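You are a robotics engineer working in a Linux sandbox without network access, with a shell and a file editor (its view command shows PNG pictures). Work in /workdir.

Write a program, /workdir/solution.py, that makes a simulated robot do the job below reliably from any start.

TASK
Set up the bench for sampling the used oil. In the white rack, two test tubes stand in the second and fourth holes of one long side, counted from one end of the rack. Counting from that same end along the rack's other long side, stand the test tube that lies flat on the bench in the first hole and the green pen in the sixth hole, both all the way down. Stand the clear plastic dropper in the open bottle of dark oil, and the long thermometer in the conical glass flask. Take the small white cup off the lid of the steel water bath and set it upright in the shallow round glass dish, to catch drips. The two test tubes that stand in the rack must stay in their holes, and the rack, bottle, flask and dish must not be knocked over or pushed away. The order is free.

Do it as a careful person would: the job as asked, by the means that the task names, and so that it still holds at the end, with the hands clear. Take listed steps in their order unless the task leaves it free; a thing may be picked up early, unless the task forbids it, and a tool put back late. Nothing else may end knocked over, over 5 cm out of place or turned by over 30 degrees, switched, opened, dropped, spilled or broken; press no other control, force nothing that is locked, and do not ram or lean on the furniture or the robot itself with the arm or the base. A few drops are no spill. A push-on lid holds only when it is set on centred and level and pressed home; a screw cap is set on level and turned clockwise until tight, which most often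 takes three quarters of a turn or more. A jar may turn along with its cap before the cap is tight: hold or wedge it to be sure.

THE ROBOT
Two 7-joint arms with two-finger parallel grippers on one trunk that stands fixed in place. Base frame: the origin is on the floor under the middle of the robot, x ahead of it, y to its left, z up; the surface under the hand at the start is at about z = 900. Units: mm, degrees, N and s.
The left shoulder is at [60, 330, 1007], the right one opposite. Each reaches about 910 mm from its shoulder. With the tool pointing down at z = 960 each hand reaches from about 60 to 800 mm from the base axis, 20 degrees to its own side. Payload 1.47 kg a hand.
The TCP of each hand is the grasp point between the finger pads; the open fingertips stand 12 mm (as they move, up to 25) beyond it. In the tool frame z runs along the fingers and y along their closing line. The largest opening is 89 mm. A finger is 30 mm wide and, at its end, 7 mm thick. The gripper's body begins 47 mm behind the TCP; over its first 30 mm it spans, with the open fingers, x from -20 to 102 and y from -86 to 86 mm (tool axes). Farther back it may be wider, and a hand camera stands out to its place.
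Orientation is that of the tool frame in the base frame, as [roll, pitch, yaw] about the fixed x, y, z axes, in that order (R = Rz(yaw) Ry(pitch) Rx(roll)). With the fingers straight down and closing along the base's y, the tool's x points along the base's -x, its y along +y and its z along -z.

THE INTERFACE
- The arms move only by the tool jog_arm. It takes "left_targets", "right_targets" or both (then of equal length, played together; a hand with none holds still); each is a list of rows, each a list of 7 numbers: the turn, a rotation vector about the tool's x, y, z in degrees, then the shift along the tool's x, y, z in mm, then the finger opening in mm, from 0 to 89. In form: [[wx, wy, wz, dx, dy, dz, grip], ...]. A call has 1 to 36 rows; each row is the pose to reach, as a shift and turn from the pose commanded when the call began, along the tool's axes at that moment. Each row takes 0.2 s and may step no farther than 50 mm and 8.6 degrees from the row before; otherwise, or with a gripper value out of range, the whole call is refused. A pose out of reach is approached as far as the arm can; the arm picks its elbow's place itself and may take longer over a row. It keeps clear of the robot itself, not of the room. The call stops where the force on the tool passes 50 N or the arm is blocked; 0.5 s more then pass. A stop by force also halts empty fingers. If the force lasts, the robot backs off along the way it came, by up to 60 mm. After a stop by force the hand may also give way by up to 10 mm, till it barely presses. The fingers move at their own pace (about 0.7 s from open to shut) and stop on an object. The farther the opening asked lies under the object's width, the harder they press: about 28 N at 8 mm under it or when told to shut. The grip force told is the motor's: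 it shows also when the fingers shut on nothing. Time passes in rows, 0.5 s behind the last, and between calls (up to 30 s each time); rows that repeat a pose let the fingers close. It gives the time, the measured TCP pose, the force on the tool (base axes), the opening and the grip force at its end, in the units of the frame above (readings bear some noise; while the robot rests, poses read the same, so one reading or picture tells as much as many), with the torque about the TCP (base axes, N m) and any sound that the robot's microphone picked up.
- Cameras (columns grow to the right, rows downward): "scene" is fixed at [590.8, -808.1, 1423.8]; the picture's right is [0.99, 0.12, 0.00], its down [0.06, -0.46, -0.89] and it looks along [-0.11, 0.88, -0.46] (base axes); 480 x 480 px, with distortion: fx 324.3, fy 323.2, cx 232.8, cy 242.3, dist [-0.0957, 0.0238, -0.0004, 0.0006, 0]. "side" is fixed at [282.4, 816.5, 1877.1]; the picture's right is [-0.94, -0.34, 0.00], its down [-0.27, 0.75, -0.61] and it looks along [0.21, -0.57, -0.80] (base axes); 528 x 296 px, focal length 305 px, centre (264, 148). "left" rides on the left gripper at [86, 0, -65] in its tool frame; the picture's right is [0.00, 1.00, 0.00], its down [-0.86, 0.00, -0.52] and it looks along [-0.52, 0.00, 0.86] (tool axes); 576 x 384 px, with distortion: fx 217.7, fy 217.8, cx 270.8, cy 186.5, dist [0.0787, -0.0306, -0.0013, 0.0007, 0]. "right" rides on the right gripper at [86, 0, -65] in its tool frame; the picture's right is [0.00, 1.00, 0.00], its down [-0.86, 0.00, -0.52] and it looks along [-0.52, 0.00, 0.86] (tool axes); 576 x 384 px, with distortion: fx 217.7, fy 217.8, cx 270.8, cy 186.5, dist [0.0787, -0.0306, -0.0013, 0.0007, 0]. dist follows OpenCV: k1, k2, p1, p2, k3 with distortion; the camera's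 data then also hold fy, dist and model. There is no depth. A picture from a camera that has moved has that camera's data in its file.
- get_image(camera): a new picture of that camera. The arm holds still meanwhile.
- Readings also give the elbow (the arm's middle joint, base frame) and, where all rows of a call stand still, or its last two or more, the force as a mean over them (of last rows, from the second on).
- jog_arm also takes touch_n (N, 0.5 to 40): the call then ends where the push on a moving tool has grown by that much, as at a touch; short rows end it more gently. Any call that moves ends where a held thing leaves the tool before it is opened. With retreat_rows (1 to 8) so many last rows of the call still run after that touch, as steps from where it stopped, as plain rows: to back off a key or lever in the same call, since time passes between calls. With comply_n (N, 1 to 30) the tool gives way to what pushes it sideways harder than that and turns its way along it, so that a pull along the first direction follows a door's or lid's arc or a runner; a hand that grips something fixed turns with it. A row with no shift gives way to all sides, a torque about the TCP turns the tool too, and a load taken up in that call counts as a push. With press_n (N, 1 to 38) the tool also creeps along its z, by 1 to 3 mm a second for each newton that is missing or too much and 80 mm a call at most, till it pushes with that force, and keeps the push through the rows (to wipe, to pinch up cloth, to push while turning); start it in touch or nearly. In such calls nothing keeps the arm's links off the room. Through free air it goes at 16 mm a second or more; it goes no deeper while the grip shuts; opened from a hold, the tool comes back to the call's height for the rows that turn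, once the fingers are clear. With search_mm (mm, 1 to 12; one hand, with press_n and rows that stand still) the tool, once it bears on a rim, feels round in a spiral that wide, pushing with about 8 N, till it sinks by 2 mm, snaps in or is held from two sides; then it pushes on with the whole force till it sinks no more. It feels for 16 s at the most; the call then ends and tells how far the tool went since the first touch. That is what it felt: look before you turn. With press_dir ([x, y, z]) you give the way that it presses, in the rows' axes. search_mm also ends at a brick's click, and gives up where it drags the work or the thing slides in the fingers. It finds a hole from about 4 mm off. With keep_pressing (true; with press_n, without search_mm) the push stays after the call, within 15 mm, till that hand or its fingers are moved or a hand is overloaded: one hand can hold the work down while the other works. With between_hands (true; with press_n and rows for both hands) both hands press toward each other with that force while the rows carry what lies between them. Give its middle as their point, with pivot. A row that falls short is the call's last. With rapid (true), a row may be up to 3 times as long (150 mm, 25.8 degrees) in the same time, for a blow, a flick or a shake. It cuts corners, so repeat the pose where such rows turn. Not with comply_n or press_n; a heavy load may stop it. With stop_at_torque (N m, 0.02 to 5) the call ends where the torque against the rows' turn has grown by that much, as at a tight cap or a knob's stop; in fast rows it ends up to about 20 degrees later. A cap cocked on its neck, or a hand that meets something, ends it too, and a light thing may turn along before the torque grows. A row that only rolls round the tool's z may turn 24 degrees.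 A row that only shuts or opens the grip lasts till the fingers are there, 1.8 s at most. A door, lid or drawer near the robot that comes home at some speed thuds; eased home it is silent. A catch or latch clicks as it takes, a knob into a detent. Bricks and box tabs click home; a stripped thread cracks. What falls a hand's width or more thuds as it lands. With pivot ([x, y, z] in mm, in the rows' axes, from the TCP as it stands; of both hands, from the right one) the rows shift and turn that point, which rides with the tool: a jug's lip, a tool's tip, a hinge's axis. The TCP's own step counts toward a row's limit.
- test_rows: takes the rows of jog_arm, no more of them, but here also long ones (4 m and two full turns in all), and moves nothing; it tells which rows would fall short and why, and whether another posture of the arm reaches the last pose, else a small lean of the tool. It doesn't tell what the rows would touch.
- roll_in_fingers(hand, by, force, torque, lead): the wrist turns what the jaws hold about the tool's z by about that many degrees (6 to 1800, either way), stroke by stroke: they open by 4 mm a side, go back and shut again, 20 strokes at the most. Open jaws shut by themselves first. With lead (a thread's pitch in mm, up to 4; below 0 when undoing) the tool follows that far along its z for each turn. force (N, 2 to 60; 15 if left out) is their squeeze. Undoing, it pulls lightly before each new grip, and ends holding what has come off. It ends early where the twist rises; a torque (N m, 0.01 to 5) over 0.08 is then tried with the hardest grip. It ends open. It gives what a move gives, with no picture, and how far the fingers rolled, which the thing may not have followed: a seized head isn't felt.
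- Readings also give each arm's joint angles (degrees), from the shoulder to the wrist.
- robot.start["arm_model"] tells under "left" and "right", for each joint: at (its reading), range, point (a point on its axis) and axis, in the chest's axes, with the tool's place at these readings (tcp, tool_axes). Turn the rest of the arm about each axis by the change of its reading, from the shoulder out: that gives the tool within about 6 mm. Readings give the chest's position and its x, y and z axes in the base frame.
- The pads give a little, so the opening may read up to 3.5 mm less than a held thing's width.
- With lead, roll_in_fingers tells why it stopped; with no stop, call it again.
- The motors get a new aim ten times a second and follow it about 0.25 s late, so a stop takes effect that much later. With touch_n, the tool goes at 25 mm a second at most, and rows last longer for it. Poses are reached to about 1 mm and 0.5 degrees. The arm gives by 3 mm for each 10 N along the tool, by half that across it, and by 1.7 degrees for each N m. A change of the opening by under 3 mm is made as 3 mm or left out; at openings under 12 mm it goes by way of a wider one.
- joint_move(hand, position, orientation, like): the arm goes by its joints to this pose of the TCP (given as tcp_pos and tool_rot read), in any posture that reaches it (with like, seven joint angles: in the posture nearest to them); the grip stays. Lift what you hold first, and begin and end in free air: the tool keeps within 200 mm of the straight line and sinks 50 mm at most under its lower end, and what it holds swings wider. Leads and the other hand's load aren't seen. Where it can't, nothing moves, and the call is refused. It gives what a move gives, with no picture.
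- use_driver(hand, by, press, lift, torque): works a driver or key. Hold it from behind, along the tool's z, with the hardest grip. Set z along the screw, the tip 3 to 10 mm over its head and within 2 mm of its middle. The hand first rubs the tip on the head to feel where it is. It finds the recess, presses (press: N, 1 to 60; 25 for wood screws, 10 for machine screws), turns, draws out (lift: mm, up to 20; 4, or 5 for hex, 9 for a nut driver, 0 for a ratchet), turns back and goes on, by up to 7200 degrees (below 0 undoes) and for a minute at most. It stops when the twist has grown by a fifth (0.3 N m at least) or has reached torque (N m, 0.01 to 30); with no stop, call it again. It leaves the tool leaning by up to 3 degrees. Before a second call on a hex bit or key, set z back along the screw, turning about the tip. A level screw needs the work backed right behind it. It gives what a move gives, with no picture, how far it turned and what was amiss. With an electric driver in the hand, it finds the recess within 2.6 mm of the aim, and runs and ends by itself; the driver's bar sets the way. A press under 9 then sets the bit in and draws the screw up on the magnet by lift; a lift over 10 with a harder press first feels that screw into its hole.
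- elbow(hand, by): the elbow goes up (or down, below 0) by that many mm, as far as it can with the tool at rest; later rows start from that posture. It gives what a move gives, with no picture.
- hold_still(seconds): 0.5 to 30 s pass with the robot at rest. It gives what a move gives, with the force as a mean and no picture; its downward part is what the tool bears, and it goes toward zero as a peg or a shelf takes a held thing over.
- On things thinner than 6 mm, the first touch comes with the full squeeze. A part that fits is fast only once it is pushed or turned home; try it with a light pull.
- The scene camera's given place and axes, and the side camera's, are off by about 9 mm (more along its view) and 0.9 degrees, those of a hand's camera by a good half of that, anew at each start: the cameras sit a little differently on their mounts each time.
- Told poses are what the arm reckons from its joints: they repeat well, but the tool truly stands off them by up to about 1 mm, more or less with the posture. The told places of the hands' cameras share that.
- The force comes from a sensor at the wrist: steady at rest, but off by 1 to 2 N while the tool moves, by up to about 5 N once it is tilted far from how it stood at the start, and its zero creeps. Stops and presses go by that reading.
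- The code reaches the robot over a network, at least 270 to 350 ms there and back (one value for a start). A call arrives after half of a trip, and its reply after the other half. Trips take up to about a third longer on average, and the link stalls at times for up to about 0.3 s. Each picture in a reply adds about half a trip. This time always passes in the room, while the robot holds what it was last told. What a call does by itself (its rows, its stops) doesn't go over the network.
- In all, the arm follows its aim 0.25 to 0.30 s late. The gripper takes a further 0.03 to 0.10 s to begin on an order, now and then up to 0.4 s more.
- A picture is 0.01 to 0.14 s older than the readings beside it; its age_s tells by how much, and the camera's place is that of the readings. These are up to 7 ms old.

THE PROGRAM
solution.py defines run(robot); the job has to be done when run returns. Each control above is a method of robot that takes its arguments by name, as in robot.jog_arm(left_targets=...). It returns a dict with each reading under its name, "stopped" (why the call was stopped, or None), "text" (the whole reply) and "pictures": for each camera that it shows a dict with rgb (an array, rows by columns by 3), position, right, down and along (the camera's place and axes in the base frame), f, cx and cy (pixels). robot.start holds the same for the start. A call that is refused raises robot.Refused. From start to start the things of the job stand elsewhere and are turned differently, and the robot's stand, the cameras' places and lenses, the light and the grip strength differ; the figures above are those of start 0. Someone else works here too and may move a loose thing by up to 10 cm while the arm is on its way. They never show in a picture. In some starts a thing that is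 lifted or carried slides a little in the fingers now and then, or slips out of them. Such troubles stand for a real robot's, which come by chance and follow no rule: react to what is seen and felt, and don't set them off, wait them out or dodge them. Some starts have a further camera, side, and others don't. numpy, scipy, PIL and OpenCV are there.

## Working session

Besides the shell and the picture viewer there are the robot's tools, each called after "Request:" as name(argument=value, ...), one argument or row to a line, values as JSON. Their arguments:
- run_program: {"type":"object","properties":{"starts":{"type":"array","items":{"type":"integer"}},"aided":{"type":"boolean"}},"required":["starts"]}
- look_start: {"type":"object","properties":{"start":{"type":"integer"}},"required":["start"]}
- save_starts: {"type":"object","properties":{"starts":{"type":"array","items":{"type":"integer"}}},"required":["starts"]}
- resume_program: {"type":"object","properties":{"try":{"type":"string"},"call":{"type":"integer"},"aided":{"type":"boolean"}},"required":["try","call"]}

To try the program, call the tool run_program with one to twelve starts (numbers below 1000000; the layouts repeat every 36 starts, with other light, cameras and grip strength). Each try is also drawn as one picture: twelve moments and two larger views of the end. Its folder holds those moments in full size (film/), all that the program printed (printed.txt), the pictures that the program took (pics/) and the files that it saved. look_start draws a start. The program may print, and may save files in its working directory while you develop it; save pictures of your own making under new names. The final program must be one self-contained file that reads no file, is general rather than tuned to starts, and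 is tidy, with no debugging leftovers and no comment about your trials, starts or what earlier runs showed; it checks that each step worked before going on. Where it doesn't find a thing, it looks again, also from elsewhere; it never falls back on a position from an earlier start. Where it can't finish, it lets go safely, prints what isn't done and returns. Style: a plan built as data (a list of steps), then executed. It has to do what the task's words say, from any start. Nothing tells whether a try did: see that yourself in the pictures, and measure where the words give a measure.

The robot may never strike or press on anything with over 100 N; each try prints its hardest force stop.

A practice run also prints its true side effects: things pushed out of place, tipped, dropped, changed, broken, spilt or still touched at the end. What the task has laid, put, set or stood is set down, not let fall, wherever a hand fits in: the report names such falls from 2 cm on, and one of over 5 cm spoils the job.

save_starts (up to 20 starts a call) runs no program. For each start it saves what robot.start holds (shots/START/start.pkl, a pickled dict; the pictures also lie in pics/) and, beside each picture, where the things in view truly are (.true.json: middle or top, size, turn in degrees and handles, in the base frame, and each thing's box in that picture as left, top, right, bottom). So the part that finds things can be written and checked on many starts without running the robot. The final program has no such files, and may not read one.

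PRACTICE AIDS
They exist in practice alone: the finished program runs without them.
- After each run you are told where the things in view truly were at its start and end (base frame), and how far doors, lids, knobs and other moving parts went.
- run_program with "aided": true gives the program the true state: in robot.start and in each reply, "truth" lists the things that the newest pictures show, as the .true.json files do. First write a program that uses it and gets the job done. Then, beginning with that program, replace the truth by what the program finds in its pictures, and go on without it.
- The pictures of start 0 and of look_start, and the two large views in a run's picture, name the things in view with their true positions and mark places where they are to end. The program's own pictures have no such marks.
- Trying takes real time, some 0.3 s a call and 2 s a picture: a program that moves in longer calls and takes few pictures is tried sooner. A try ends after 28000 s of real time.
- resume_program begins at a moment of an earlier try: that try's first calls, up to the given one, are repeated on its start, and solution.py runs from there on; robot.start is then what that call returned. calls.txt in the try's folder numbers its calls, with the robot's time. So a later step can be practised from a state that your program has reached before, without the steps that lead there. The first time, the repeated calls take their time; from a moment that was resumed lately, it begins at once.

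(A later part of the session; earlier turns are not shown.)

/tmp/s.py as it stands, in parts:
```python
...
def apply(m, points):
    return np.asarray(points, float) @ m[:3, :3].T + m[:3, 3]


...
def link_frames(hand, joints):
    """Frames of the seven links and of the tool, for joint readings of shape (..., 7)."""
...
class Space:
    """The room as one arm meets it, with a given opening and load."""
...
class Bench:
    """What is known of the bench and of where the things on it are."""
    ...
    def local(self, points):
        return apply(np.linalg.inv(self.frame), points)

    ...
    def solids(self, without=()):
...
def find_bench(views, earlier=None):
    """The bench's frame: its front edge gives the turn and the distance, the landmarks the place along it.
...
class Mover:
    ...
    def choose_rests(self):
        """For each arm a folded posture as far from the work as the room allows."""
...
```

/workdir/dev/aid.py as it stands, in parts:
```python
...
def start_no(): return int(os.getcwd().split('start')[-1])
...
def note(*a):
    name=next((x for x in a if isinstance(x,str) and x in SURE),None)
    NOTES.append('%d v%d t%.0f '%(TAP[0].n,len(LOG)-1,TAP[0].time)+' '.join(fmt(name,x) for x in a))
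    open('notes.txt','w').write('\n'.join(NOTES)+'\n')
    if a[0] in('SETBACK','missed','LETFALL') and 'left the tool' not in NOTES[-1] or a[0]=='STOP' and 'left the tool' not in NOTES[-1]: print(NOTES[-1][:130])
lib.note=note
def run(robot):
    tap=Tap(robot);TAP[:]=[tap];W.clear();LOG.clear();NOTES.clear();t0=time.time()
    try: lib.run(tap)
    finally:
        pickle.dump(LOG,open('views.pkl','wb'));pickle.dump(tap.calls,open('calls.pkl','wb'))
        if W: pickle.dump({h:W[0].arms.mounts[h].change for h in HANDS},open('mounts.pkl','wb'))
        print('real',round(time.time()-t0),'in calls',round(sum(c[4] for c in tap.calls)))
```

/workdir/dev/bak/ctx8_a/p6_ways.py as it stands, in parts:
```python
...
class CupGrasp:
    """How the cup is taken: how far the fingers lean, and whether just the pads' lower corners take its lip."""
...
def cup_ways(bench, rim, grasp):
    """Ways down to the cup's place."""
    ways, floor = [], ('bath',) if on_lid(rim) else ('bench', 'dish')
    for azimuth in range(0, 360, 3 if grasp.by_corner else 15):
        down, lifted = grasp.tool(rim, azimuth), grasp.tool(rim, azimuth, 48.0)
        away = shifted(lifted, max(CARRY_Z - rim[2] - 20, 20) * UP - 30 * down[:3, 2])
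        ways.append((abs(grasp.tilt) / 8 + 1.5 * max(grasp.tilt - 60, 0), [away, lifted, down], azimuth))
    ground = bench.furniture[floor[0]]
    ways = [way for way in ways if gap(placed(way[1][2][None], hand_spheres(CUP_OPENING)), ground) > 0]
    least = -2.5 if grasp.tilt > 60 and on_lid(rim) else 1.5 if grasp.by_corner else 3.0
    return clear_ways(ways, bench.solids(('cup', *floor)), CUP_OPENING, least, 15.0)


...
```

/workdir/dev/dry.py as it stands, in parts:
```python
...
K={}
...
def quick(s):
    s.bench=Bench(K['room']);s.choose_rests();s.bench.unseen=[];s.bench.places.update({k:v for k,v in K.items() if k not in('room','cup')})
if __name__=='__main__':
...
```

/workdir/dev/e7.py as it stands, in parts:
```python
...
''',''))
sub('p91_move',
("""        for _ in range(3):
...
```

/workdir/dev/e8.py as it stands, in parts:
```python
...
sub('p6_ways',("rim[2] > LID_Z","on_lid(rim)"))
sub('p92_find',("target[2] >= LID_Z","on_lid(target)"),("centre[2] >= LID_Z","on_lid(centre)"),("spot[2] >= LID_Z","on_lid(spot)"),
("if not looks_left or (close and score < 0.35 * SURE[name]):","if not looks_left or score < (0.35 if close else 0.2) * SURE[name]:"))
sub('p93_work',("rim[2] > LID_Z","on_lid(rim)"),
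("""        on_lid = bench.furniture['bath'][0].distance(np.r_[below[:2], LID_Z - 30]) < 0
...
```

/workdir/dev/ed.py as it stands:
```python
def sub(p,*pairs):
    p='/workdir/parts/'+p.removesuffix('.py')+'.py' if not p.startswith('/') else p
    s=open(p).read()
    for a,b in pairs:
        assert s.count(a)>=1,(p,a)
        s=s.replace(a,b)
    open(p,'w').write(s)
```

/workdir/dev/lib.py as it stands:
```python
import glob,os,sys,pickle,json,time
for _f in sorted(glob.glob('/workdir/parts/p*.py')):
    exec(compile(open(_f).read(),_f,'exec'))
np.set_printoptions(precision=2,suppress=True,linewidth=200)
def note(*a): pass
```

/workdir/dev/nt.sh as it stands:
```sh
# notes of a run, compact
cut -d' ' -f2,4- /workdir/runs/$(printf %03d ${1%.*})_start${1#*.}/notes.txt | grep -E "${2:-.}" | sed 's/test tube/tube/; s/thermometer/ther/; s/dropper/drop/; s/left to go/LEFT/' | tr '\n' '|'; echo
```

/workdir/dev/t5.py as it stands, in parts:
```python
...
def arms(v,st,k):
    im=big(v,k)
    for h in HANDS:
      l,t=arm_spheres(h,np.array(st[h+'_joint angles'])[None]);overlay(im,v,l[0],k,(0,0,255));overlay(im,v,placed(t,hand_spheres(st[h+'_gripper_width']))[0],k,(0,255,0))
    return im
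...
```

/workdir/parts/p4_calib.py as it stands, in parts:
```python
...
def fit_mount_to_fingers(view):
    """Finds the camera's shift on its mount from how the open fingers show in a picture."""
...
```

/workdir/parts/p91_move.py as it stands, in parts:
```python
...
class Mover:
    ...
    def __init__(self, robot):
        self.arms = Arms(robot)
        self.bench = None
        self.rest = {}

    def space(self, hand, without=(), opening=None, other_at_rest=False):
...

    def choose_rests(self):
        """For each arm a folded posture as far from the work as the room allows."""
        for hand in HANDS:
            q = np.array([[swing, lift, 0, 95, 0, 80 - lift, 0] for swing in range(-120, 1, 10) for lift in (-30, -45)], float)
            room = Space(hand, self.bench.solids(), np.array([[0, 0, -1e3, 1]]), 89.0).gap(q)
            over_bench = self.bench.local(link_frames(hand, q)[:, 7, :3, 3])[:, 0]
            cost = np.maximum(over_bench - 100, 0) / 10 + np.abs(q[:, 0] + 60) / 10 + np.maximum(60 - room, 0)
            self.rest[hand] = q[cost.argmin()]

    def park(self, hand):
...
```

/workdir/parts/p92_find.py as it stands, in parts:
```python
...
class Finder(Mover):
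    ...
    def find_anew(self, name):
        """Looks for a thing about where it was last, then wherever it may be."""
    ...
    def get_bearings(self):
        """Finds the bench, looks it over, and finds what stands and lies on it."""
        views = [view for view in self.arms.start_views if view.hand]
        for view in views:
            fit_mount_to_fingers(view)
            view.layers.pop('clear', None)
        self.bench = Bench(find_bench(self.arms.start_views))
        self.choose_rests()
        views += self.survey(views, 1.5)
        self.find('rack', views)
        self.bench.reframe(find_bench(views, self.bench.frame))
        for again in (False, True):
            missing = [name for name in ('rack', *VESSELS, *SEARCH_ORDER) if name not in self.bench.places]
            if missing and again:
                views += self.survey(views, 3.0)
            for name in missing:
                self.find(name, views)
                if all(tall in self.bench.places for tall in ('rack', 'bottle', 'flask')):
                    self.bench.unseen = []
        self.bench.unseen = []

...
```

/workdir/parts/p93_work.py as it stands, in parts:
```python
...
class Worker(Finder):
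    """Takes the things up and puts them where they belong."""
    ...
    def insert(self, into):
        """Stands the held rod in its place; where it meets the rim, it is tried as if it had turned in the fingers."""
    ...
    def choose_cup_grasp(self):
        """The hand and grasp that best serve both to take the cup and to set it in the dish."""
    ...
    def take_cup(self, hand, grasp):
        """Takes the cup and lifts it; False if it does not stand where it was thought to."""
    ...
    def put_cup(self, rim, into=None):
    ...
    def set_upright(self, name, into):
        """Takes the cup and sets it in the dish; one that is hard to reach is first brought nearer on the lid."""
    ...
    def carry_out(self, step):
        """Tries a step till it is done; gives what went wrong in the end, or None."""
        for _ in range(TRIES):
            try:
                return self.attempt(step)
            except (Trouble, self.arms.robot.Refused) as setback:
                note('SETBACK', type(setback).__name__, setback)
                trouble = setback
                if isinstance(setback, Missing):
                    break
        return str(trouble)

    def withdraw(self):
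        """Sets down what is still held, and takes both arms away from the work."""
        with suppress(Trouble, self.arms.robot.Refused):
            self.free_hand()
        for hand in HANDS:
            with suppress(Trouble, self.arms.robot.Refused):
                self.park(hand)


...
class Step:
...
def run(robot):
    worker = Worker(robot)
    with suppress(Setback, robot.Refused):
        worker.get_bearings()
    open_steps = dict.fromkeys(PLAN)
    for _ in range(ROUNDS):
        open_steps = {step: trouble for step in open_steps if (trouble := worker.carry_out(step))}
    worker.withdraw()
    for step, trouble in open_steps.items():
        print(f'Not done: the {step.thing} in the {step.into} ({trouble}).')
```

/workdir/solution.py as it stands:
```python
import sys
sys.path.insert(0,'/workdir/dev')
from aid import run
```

```bash
cd /workdir/dev && python - <<'E'
from ed import sub
sub('p6_ways',("        ways.append((abs(grasp.tilt) / 8 + 1.5 * max(grasp.tilt - 60, 0), [away, lifted, down], azimuth))\n",
"        ways.append((cost, [away, lifted, down], azimuth))\n"),
("    for azimuth in range(0, 360, 15 if grasp.firm else 3):\n","    cost = abs(grasp.tilt) / 8 + 8 * (grasp.tilt < 0) + 1.5 * max(grasp.tilt - 60, 0)\n    for azimuth in range(0, 360, 15 if grasp.firm else 3):\n"))
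sub('p91_move',('''        self.bench = None
        self.rest = {}
''','''        for view in self.arms.start_views:
            if view.hand:
                fit_mount_to_fingers(view)
                view.layers.pop('clear', None)
        self.bench = Bench(find_bench(self.arms.start_views))
        self.rest = {hand: self.choose_rest(hand) for hand in HANDS}
'''),
('''    def choose_rests(self):
        """For each arm a folded posture as far from the work as the room allows."""
        for hand in HANDS:
            q = np.array([[swing, lift, 0, 95, 0, 80 - lift, 0] for swing in range(-120, 1, 10) for lift in (-30, -45)], float)
            room = Space(hand, self.bench.solids(), np.array([[0, 0, -1e3, 1]]), 89.0).gap(q)
            over_bench = self.bench.local(link_frames(hand, q)[:, 7, :3, 3])[:, 0]
            cost = np.maximum(over_bench - 100, 0) / 10 + np.abs(q[:, 0] + 60) / 10 + np.maximum(60 - room, 0)
            self.rest[hand] = q[cost.argmin()]
''','''    def choose_rest(self, hand):
        """A folded posture as far from the work as the room allows."""
        q = np.array([[swing, lift, 0.0, 95, 0, 80 - lift, 0] for swing in range(-120, 1, 10) for lift in (-30, -45)])
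        room = Space(hand, self.bench.solids(), np.array([[0, 0, -1e3, 1]]), 89.0).gap(q)
        over_bench = self.bench.local(link_frames(hand, q)[:, 7, :3, 3])[:, 0]
        cost = np.maximum(over_bench - 100, 0) / 10 + np.abs(q[:, 0] + 60) / 10 + np.maximum(60 - room, 0)
        return q[cost.argmin()]
'''))
sub('p92_find',('''        """Finds the bench, looks it over, and finds what stands and lies on it."""
        views = [view for view in self.arms.start_views if view.hand]
        for view in views:
            fit_mount_to_fingers(view)
            view.layers.pop('clear', None)
        self.bench = Bench(find_bench(self.arms.start_views))
        self.choose_rests()
''','''        """Looks the bench over, and finds what stands and lies on it."""
        views = [view for view in self.arms.start_views if view.hand]
'''))
sub('p93_work',('''            except (Trouble, self.arms.robot.Refused) as setback:
''','''            except Exception as setback:  # whatever it is, the hands must still be freed and the other steps tried
'''),
("with suppress(Trouble, self.arms.robot.Refused):","with suppress(Exception):"),
("with suppress(Setback, robot.Refused):","with suppress(Exception):  # what is not found now is looked for again at its step"))
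sub('/workdir/dev/dry.py',("s.bench=Bench(K['room']);s.choose_rests();s.bench.unseen=[]","s.bench.unseen=[]"))
sub('/workdir/dev/aid.py',("    if a[0] in('SETBACK'","    if a[0]=='SETBACK' and not isinstance(a[2],Trouble): print(''.join(traceback.format_exception(a[2]))[-700:])\n    if a[0] in('SETBACK'"),
("lib.note=note\n","""lib.note=note
class loud(suppress):
    def __exit__(s,t,v,tb):
        if t and not issubclass(t,Trouble): print(''.join(traceback.format_exception(v))[-700:])
        return super().__exit__(t,v,tb)
lib.suppress=loud
"""))
E
cat > stub_cup.txt <<'E'
import sys
sys.path.insert(0,'/workdir/dev')
import aid, lib, numpy as np
from aid import run
lib.PLAN[:]=[p for p in lib.PLAN if p.thing=='cup']
BEHIND={468:(565,610),469:(573,600),470:(582,620)}.get(aid.start_no())
if BEHIND:
    def hide(s,name,into):
        rim=lib.apply(s.bench.frame,[*BEHIND,1208]);real=s.bench.places['cup'];s.bench.places['cup']=rim
        _,hand,grasp=s.choose_cup_grasp();s.bench.places['cup']=real;print('hide',hand,grasp)
        if hand and s.take_cup(hand,grasp): s.put_cup(rim)
        s.find_anew('cup');print('now at',s.bench.local(s.bench.places['cup']).round());s.set_upright(name,into)
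    lib.Worker.hide=hide;lib.PLAN[:]=[lib.Step('hide','cup','dish')]
E
cp stub_cup.txt ../solution.py; M=qc python dry.py "[26,3]" 2>&1 | tail -8
```

```text
== 26
real 22 in calls 0
[cup right 62c] [cup right 30] ['v11', 't90']
== 3
real 7 in calls 0
[cup left 45] ['v9', 't57']
```

Request:
run_program(
  starts=[500,536,458,468,469,470],
  aided=true,
)

```text
start 500: the program ran to its end; ended at 276 s after 137 calls; force stops 0; side effects: none; picture: runs/020_start500/film.png
truly, at the start (base frame, mm): pen middle [371.0, -470.0, 905.0], turned 42.0 degrees; rk top [413.0, -655.0, 904.0], turned -130.0 degrees; dropper middle [190.0, -747.0, 907.0], turned 136.0 degrees; used engine oil bottle middle [243.0, -617.0, 966.0], turned 90.0 degrees; lab thermometer middle [155.0, -511.0, 905.0], turned 53.0 degrees; conical flask middle [279.0, -881.0, 972.0], turned -43.0 degrees; test tube middle [588.0, -411.0, 908.0], turned -44.0 degrees; rk top [509.0, -539.0, 904.0], turned -130.0 degrees; small white cup middle [887.0, -60.0, 1198.0], turned -135.0 degrees; petri dish middle [630.0, -67.0, 907.0], turned 170.0 degrees; test tube middle [514.0, -578.0, 979.0], turned 104.0 degrees; test tube middle [476.0, -625.0, 979.0], turned 104.0 degrees
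truly, at the end (base frame, mm): pen middle [371.0, -470.0, 905.0], turned 42.0 degrees; rk top [413.0, -655.0, 904.0], turned -130.0 degrees; dropper middle [190.0, -747.0, 907.0], turned 136.0 degrees; used engine oil bottle middle [243.0, -617.0, 966.0], turned 90.0 degrees; lab thermometer middle [155.0, -511.0, 905.0], turned 53.0 degrees; conical flask middle [279.0, -881.0, 972.0], turned -43.0 degrees; test tube middle [588.0, -411.0, 908.0], turned -44.0 degrees; rk top [509.0, -539.0, 904.0], turned -130.0 degrees; small white cup middle [627.0, -67.0, 915.0], turned -151.0 degrees; petri dish middle [630.0, -67.0, 907.0], turned 170.0 degrees; test tube middle [514.0, -578.0, 979.0], turned 104.0 degrees; test tube middle [476.0, -625.0, 979.0], turned 104.0 degrees
truly, parts that move: rotameter valve turns from 0 (shut) to 270 (open) degrees: 0 at the start, 0 to 0 on the way, 0 at the end; air pump knob turns from 0 (shut) to 270 (open) degrees: 0 at the start, 0 to 0 on the way, 0 at the end; centrifuge speed knob turns from 0 (shut) to 270 (open) degrees: 0 at the start, 0 to 0 on the way, 0 at the end; centrifuge lid turns from 0 (shut) to 100 (open) degrees: -0 at the start, -0 to -0 on the way, -0 at the end; warming bath socket flap turns from 0 (shut) to 115 (open) degrees: 28.3 at the start, 28.3 to 28.3 on the way, 28.3 at the end; spare socket flap turns from 0 (shut) to 115 (open) degrees: -0 at the start, -0 to -0 on the way, -0 at the end; centrifuge power button slides from 0 (shut) to 2 (open) mm: -0 at the start, -0 to -0 on the way, -0 at the end; upper boss thumb screw turns from 0 (shut) to 180 (open) degrees: -0 at the start, -0 to -0 on the way, -0 at the end
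real 641 in calls 480

start 536: the program ran to its end; ended at 366 s after 163 calls; force stops 0; side effects: none; picture: runs/020_start536/film.png
truly, at the start (base frame, mm): pen middle [371.0, -470.0, 905.0], turned 42.0 degrees; rk top [413.0, -655.0, 904.0], turned -130.0 degrees; dropper middle [190.0, -747.0, 907.0], turned 136.0 degrees; used engine oil bottle middle [243.0, -617.0, 966.0], turned 90.0 degrees; lab thermometer middle [155.0, -511.0, 905.0], turned 53.0 degrees; conical flask middle [279.0, -881.0, 972.0], turned -43.0 degrees; test tube middle [588.0, -411.0, 908.0], turned -44.0 degrees; rk top [509.0, -539.0, 904.0], turned -130.0 degrees; small white cup middle [887.0, -60.0, 1198.0], turned -135.0 degrees; petri dish middle [630.0, -67.0, 907.0], turned 171.0 degrees; test tube middle [514.0, -578.0, 979.0], turned 104.0 degrees; test tube middle [476.0, -625.0, 979.0], turned 104.0 degrees; test tube rack middle [473.0, -607.0, 937.0], turned -130.0 degrees; warming bath return hose middle [745.0, -348.0, 1283.0]; warming bath cord middle [749.0, -654.0, 1148.0]
truly, at the end (base frame, mm): pen middle [371.0, -470.0, 905.0], turned 42.0 degrees; rk top [413.0, -655.0, 904.0], turned -130.0 degrees; dropper middle [190.0, -747.0, 907.0], turned 136.0 degrees; used engine oil bottle middle [243.0, -617.0, 966.0], turned 90.0 degrees; lab thermometer middle [155.0, -511.0, 905.0], turned 53.0 degrees; conical flask middle [279.0, -881.0, 972.0], turned -43.0 degrees; test tube middle [588.0, -411.0, 908.0], turned -44.0 degrees; rk top [509.0, -539.0, 904.0], turned -130.0 degrees; small white cup middle [629.0, -71.0, 915.0], turned -154.0 degrees; petri dish middle [630.0, -67.0, 907.0], turned 171.0 degrees;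 test tube middle [514.0, -578.0, 979.0], turned 104.0 degrees; test tube middle [476.0, -625.0, 979.0], turned 104.0 degrees
truly, parts that move: air pump knob turns from 0 (shut) to 270 (open) degrees: 0 at the start, 0 to 0 on the way, 0 at the end; centrifuge speed knob turns from 0 (shut) to 270 (open) degrees: 0 at the start, 0 to 0 on the way, 0 at the end; centrifuge lid turns from 0 (shut) to 100 (open) degrees: -0 at the start, -0 to -0 on the way, -0 at the end; warming bath socket flap turns from 0 (shut) to 115 (open) degrees: 28.3 at the start, 28.3 to 28.3 on the way, 28.3 at the end; spare socket flap turns from 0 (shut) to 115 (open) degrees: -0 at the start, -0 to -0 on the way, -0 at the end; centrifuge power button slides from 0 (shut) to 2 (open) mm: -0 at the start, -0 to -0 on the way, -0 at the end; warming bath switch turns from -10 (shut) to 10 (open) degrees: 10 at the start, 10 to 10 on the way, 10 at the end; warming bath temperature knob turns from 0 (shut) to 270 (open) degrees: 98 at the start, 98 to 98 on the way, 98 at the end
real 828 in calls 590

start 458: the program ran to its end; ended at 285 s after 143 calls; force stops 0; side effects: none; picture: runs/020_start458/film.png
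truly, at the start (base frame, mm): pen middle [330.0, -422.0, 905.0], turned -177.0 degrees; rk top [325.0, -560.0, 904.0], turned 154.0 degrees; dropper middle [163.0, -525.0, 907.0], turned -110.0 degrees; used engine oil bottle middle [200.0, -646.0, 966.0], turned -62.0 degrees; lab thermometer middle [240.0, -344.0, 905.0], turned -136.0 degrees; conical flask middle [480.0, -748.0, 972.0], turned -132.0 degrees; test tube middle [446.0, -452.0, 908.0], turned -133.0 degrees; rk top [460.0, -626.0, 904.0], turned 154.0 degrees; small white cup middle [852.0, -24.0, 1198.0], turned -135.0 degrees; petri dish middle [542.0, -59.0, 907.0], turned 87.0 degrees; test tube middle [423.0, -640.0, 979.0], turned 28.0 degrees; test tube middle [369.0, -614.0, 979.0], turned 28.0 degrees; steel bath lid middle [724.0, -144.0, 1207.0], turned -135.0 degrees
truly, at the end (base frame, mm): pen middle [330.0, -422.0, 905.0], turned -177.0 degrees; rk top [325.0, -560.0, 904.0], turned 154.0 degrees; dropper middle [163.0, -525.0, 907.0], turned -110.0 degrees; used engine oil bottle middle [200.0, -646.0, 966.0], turned -62.0 degrees; lab thermometer middle [240.0, -344.0, 905.0], turned -136.0 degrees; conical flask middle [480.0, -748.0, 972.0], turned -132.0 degrees; test tube middle [446.0, -452.0, 908.0], turned -133.0 degrees; rk top [460.0, -626.0, 904.0], turned 154.0 degrees; small white cup middle [539.0, -60.0, 915.0], turned -154.0 degrees; petri dish middle [542.0, -59.0, 907.0], turned 87.0 degrees; test tube middle [423.0, -640.0, 979.0], turned 28.0 degrees; test tube middle [369.0, -614.0, 979.0], turned 28.0 degrees
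truly, parts that move: rotameter valve turns from 0 (shut) to 270 (open) degrees: 0 at the start, 0 to 0 on the way, 0 at the end; centrifuge lid turns from 0 (shut) to 100 (open) degrees: -0 at the start, -0 to -0 on the way, -0 at the end; centrifuge speed knob turns from 0 (shut) to 270 (open) degrees: 0 at the start, 0 to 0 on the way, 0 at the end; centrifuge power button slides from 0 (shut) to 2 (open) mm: -0 at the start, -0 to -0 on the way, -0 at the end; warming bath socket flap turns from 0 (shut) to 115 (open) degrees: 28.3 at the start, 28.3 to 28.3 on the way, 28.3 at the end; spare socket flap turns from 0 (shut) to 115 (open) degrees: -0 at the start, -0 to -0 on the way, -0 at the end; warming bath switch turns from -10 (shut) to 10 (open) degrees: 10 at the start, 10 to 10 on the way, 10 at the end; warming bath temperature knob turns from 0 (shut) to 270 (open) degrees: 98 at the start, 98 to 98 on the way, 98 at the end
real 679 in calls 473

start 468: the program ran to its end; ended at 303 s after 142 calls; force stops 0; side effects: none; picture: runs/020_start468/film.png
truly, at the start (base frame, mm): pen middle [522.0, -181.0, 905.0], turned -77.0 degrees; rk top [641.0, -69.0, 904.0], turned -87.0 degrees; dropper middle [408.0, -309.0, 907.0], turned -153.0 degrees; used engine oil bottle middle [613.0, -226.0, 966.0], turned -131.0 degrees; lab thermometer middle [463.0, -59.0, 905.0], turned -84.0 degrees; conical flask middle [877.0, -109.0, 972.0], turned 174.0 degrees; test tube middle [529.0, 165.0, 908.0], turned 103.0 degrees; rk top [633.0, 81.0, 904.0], turned -87.0 degrees; small white cup middle [570.0, 685.0, 1198.0], turned -90.0 degrees; petri dish middle [392.0, 487.0, 907.0], turned -115.0 degrees; test tube middle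 [664.0, 56.0, 979.0], turned 147.0 degrees; test tube middle [667.0, -4.0, 979.0], turned 147.0 degrees; warming bath return hose middle [673.0, 380.0, 1283.0]; test tube rack middle [653.0, 7.0, 937.0], turned -87.0 degrees; steel bath lid middle [565.0, 510.0, 1207.0], turned -90.0 degrees
truly, at the end (base frame, mm): pen middle [522.0, -181.0, 905.0], turned -77.0 degrees; rk top [641.0, -69.0, 904.0], turned -87.0 degrees; dropper middle [408.0, -309.0, 907.0], turned -153.0 degrees; used engine oil bottle middle [613.0, -226.0, 966.0], turned -131.0 degrees; lab thermometer middle [463.0, -59.0, 905.0], turned -84.0 degrees; conical flask middle [877.0, -109.0, 972.0], turned 174.0 degrees; test tube middle [529.0, 165.0, 908.0], turned 103.0 degrees; rk top [633.0, 81.0, 904.0], turned -87.0 degrees; small white cup middle [393.0, 491.0, 915.0], turned -149.0 degrees; petri dish middle [392.0, 487.0, 907.0], turned -115.0 degrees; test tube middle [664.0, 56.0, 979.0], turned 147.0 degrees; test tube middle [667.0, -4.0, 979.0], turned 147.0 degrees
truly, parts that move: centrifuge speed knob turns from 0 (shut) to 270 (open) degrees: 0 at the start, 0 to 0 on the way, 0 at the end; warming bath switch turns from -10 (shut) to 10 (open) degrees: 10 at the start, 10 to 10 on the way, 10 at the end; rotameter valve turns from 0 (shut) to 270 (open) degrees: 0 at the start, 0 to 0 on the way, 0 at the end; air pump knob turns from 0 (shut) to 270 (open) degrees: 0 at the start, 0 to 0 on the way, 0 at the end; centrifuge lid turns from 0 (shut) to 100 (open) degrees: -0 at the start, -0 to -0 on the way, -0 at the end; centrifuge power button slides from 0 (shut) to 2 (open) mm: -0 at the start, -0 to -0 on the way, -0 at the end; warming bath socket flap turns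 from 0 (shut) to 115 (open) degrees: 28.3 at the start, 28.3 to 28.3 on the way, 28.3 at the end; warming bath temperature knob turns from 0 (shut) to 270 (open) degrees: 98 at the start, 98 to 98 on the way, 98 at the end
hide left CupGrasp(tilt=35, from_edge=0.0, from_tip=6.0, drift=0.25)
now at [ 565.  610. 1207.]
real 738 in calls 523

start 469: the program ran to its end; ended at 270 s after 144 calls; force stops 0; side effects: none; picture: runs/020_start469/film.png
truly, at the start (base frame, mm): pen middle [467.0, -12.0, 905.0], turned 102.0 degrees; rk top [809.0, -188.0, 904.0], turned -55.0 degrees; dropper middle [340.0, -327.0, 907.0], turned 107.0 degrees; used engine oil bottle middle [526.0, -333.0, 966.0], turned -122.0 degrees; lab thermometer middle [376.0, -9.0, 905.0], turned 75.0 degrees; conical flask middle [599.0, -161.0, 972.0], turned 141.0 degrees; test tube middle [634.0, 72.0, 908.0], turned 157.0 degrees; rk top [722.0, -65.0, 904.0], turned -55.0 degrees; small white cup middle [570.0, 635.0, 1198.0], turned -90.0 degrees; petri dish middle [406.0, 265.0, 907.0], turned -104.0 degrees; test tube middle [761.0, -70.0, 979.0], turned 179.0 degrees; test tube middle [796.0, -119.0, 979.0], turned 179.0 degrees; warming bath return hose middle [673.0, 330.0, 1283.0]; steel bath lid middle [565.0, 460.0, 1207.0], turned -90.0 degrees
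truly, at the end (base frame, mm): pen middle [467.0, -12.0, 905.0], turned 102.0 degrees; rk top [809.0, -188.0, 904.0], turned -55.0 degrees; dropper middle [340.0, -327.0, 907.0], turned 107.0 degrees; used engine oil bottle middle [526.0, -333.0, 966.0], turned -122.0 degrees; lab thermometer middle [376.0, -9.0, 905.0], turned 75.0 degrees; conical flask middle [599.0, -161.0, 972.0], turned 141.0 degrees; test tube middle [634.0, 72.0, 908.0], turned 157.0 degrees; rk top [722.0, -65.0, 904.0], turned -55.0 degrees; small white cup middle [404.0, 267.0, 915.0], turned -54.0 degrees; petri dish middle [406.0, 265.0, 907.0], turned -104.0 degrees; test tube middle [761.0, -70.0, 979.0], turned 179.0 degrees; test tube middle [796.0, -119.0, 979.0], turned 179.0 degrees
truly, parts that move: centrifuge speed knob turns from 0 (shut) to 270 (open) degrees: 0 at the start, 0 to 0 on the way, 0 at the end; rotameter valve turns from 0 (shut) to 270 (open) degrees: 0 at the start, 0 to 0 on the way, 0 at the end; centrifuge lid turns from 0 (shut) to 100 (open) degrees: -0 at the start, -0 to -0 on the way, -0 at the end; centrifuge power button slides from 0 (shut) to 2 (open) mm: -0 at the start, -0 to -0 on the way, -0 at the end; centre boss wing screw turns from 0 (shut) to 180 (open) degrees: 0 at the start, 0 to 0 on the way, 0 at the end; warming bath switch turns from -10 (shut) to 10 (open) degrees: 10 at the start, 10 to 10 on the way, 10 at the end; centre boss thumb screw turns from 0 (shut) to 180 (open) degrees: -0 at the start, -0 to -0 on the way, -0 at the end; lower boss wing screw turns from 0 (shut) to 180 (open) degrees: 0 at the start, 0 to 0 on the way, 0 at the end
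hide left CupGrasp(tilt=38, from_edge=5.0, from_tip=3.0, drift=-0.0)
now at [ 571.  601. 1207.]
107 v22 t210 missed cup -0.71 23.5
real 643 in calls 470

start 470: the program ran to its end; ended at 264 s after 142 calls; force stops 0; side effects: none; picture: runs/020_start470/film.png
truly, at the start (base frame, mm): pen middle [656.0, -339.0, 905.0], turned 77.0 degrees; rk top [740.0, -149.0, 904.0], turned -147.0 degrees; dropper middle [480.0, -227.0, 907.0], turned -90.0 degrees; used engine oil bottle middle [578.0, -373.0, 966.0], turned -146.0 degrees; lab thermometer middle [408.0, -203.0, 905.0], turned 72.0 degrees; conical flask middle [620.0, -175.0, 972.0], turned 4.0 degrees; test tube middle [611.0, -8.0, 908.0], turned -80.0 degrees; rk top [867.0, -67.0, 904.0], turned -147.0 degrees; small white cup middle [620.0, 635.0, 1198.0], turned -90.0 degrees; petri dish middle [433.0, 209.0, 907.0], turned 30.0 degrees; test tube middle [860.0, -106.0, 979.0], turned 87.0 degrees; test tube middle [809.0, -138.0, 979.0], turned 87.0 degrees
truly, at the end (base frame, mm): pen middle [656.0, -339.0, 905.0], turned 77.0 degrees; rk top [740.0, -149.0, 904.0], turned -147.0 degrees; dropper middle [480.0, -227.0, 907.0], turned -90.0 degrees; used engine oil bottle middle [578.0, -373.0, 966.0], turned -146.0 degrees; lab thermometer middle [408.0, -203.0, 905.0], turned 72.0 degrees; conical flask middle [620.0, -175.0, 972.0], turned 4.0 degrees; test tube middle [611.0, -8.0, 908.0], turned -80.0 degrees; small white cup middle [431.0, 208.0, 915.0], turned -94.0 degrees; petri dish middle [433.0, 209.0, 907.0], turned 30.0 degrees; test tube middle [860.0, -106.0, 979.0], turned 87.0 degrees; test tube middle [809.0, -138.0, 979.0], turned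 87.0 degrees
truly, parts that move: warming bath switch turns from -10 (shut) to 10 (open) degrees: 10 at the start, 10 to 10 on the way, 10 at the end; rotameter valve turns from 0 (shut) to 270 (open) degrees: 0 at the start, 0 to 0 on the way, 0 at the end; air pump knob turns from 0 (shut) to 270 (open) degrees: 0 at the start, 0 to 0 on the way, 0 at the end; centrifuge lid turns from 0 (shut) to 100 (open) degrees: -0 at the start, -0 to -0 on the way, -0 at the end; centrifuge speed knob turns from 0 (shut) to 270 (open) degrees: 0 at the start, 0 to 0 on the way, 0 at the end; warming bath socket flap turns from 0 (shut) to 115 (open) degrees: 28.3 at the start, 28.3 to 28.3 on the way, 28.3 at the end; centrifuge power button slides from 0 (shut) to 2 (open) mm: -0 at the start, -0 to -0 on the way, -0 at the end; spare socket flap turns from 0 (shut) to 115 (open) degrees: -0 at the start, -0 to -0 on the way, -0 at the end
hide left CupGrasp(tilt=30, from_edge=15.0, from_tip=10.0, drift=0.0)
now at [ 581.  621. 1207.]
real 636 in calls 460
```

```bash
cd /workdir/dev; for s in 500 536 458 468 469 470; do echo -n "$s: "; sh nt.sh 20.$s "cup|STOP|SETB"; done
```

```text
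500: v19 cup e1.3 0.53 1.0|v19 cup right 67c|v20 stands cup e1.1 0.25|v21 stands cup e1.4 0.45|v21 grip cup 2.7 2.9 29.2|v21 LEFT cup 1.8|v21 cup right 45|v22 stands cup e1.4 0.75|v23 stands cup e1.8 0.77|v23 grip cup -0.42 0.69 29.2|v25 LEFT cup -1.5|v26 in place cup 0.60|
536: v22 cup e1.2 0.53 1.0|v22 cup right 67c|v23 stands cup e2.0 0.48|v24 stands cup e2.0 0.62|v24 grip cup 3.5 3.7 29.1|v24 LEFT cup 2.4|v24 cup right 45|v25 stands cup e1.9 0.70|v26 stands cup e1.9 0.71|v26 grip cup -0.82 1.0 29.1|v28 LEFT cup -2.0|v29 in place cup 0.63|
458: v19 cup e1.6 0.59 1.0|v19 cup right 62c|v20 stands cup e1.0 0.40|v21 stands cup e0.9 0.60|v21 grip cup -0.10 0.43 29.2|v21 LEFT cup -0.80|v21 cup right 45|v22 stands cup e1.2 0.73|v23 stands cup e1.2 0.76|v23 grip cup -0.82 0.97 29.2|v25 LEFT cup -2.2|v26 in place cup 0.66|
468: v19 cup e1.6 0.60 1.0|v20 stands cup e1.7 0.70|v21 stands cup e2.1 0.72|v21 grip cup -0.21 0.31 29.6|v21 LEFT cup -1.1|v22 cup e0.8 0.44 1.0|v22 cup left 30e|v23 stands cup e1.9 0.62|v24 stands cup e2.1 0.21|v24 grip cup -0.21 0.59 29.2|v24 LEFT cup -1.3|v24 cup left 30|v25 stands cup e0.4 0.77|v26 stands cup e0.8 0.63|v26 grip cup 0.55 0.72 29.6|v28 LEFT cup -0.55|v29 in place cup 0.52|
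469: v17 cup e1.3 0.73 1.0|v18 stands cup e1.3 0.74|v19 stands cup e1.1 0.76|v19 grip cup -0.73 0.88 29.1|v19 LEFT cup -1.7|v20 cup e1.5 0.64 1.0|v20 cup left 30c|v21 stands cup e2.2 0.74|v22 stands cup e0.9 0.75|v22 missed cup -0.71 23.5|v23 cup e0.8 0.52 1.0|v23 cup left 30|v24 stands cup e1.2 0.73|v25 stands cup e0.6 0.68|v25 grip cup 0.15 0.74 29.1|v27 LEFT cup -1.5|v28 in place cup 0.64|
470: v19 cup e2.4 0.59 1.0|v20 stands cup e0.7 0.75|v21 stands cup e0.3 0.74|v21 grip cup 0.75 1.0 29.5|v21 LEFT cup 0.15|v22 cup e1.2 0.58 1.0|v22 cup left 38c|v23 stands cup e0.4 0.72|v24 stands cup e0.7 0.76|v24 grip cup 0.37 0.69 29.5|v24 LEFT cup -0.53|v24 cup left 30|v25 stands cup e0.1 0.74|v26 stands cup e0.3 0.71|v26 grip cup -0.05 0.62 29.5|v28 LEFT cup -1.9|v29 in place cup 0.64|
```

```bash
cd /workdir/dev && python - <<'E'
from ed import sub
sub('p6_ways',("""    [CupGrasp(tilt, 5.0, 3.0, -0.4 * (tilt > 55)) for tilt in (20, 30, 38, 45, 52, 58, 62, 64, 66, 67, 68)],
""","""    [CupGrasp(tilt, 5.0, 7.0) for tilt in (20, 30, 38, 45, 52)]
    + [CupGrasp(tilt, 5.0, 3.0, -0.4) for tilt in (58, 62, 64, 66, 67, 68)],
"""))
E
cp stub.txt ../solution.py; M=qc python dry.py "[32]" 2>&1 | tail -2; mkdir -p bak/ctx8_b; cp ../parts/*.py bak/ctx8_b/
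```

```text
real 17 in calls 0
[cup right 67c] [cup right 45] ['v11', 't82']
```

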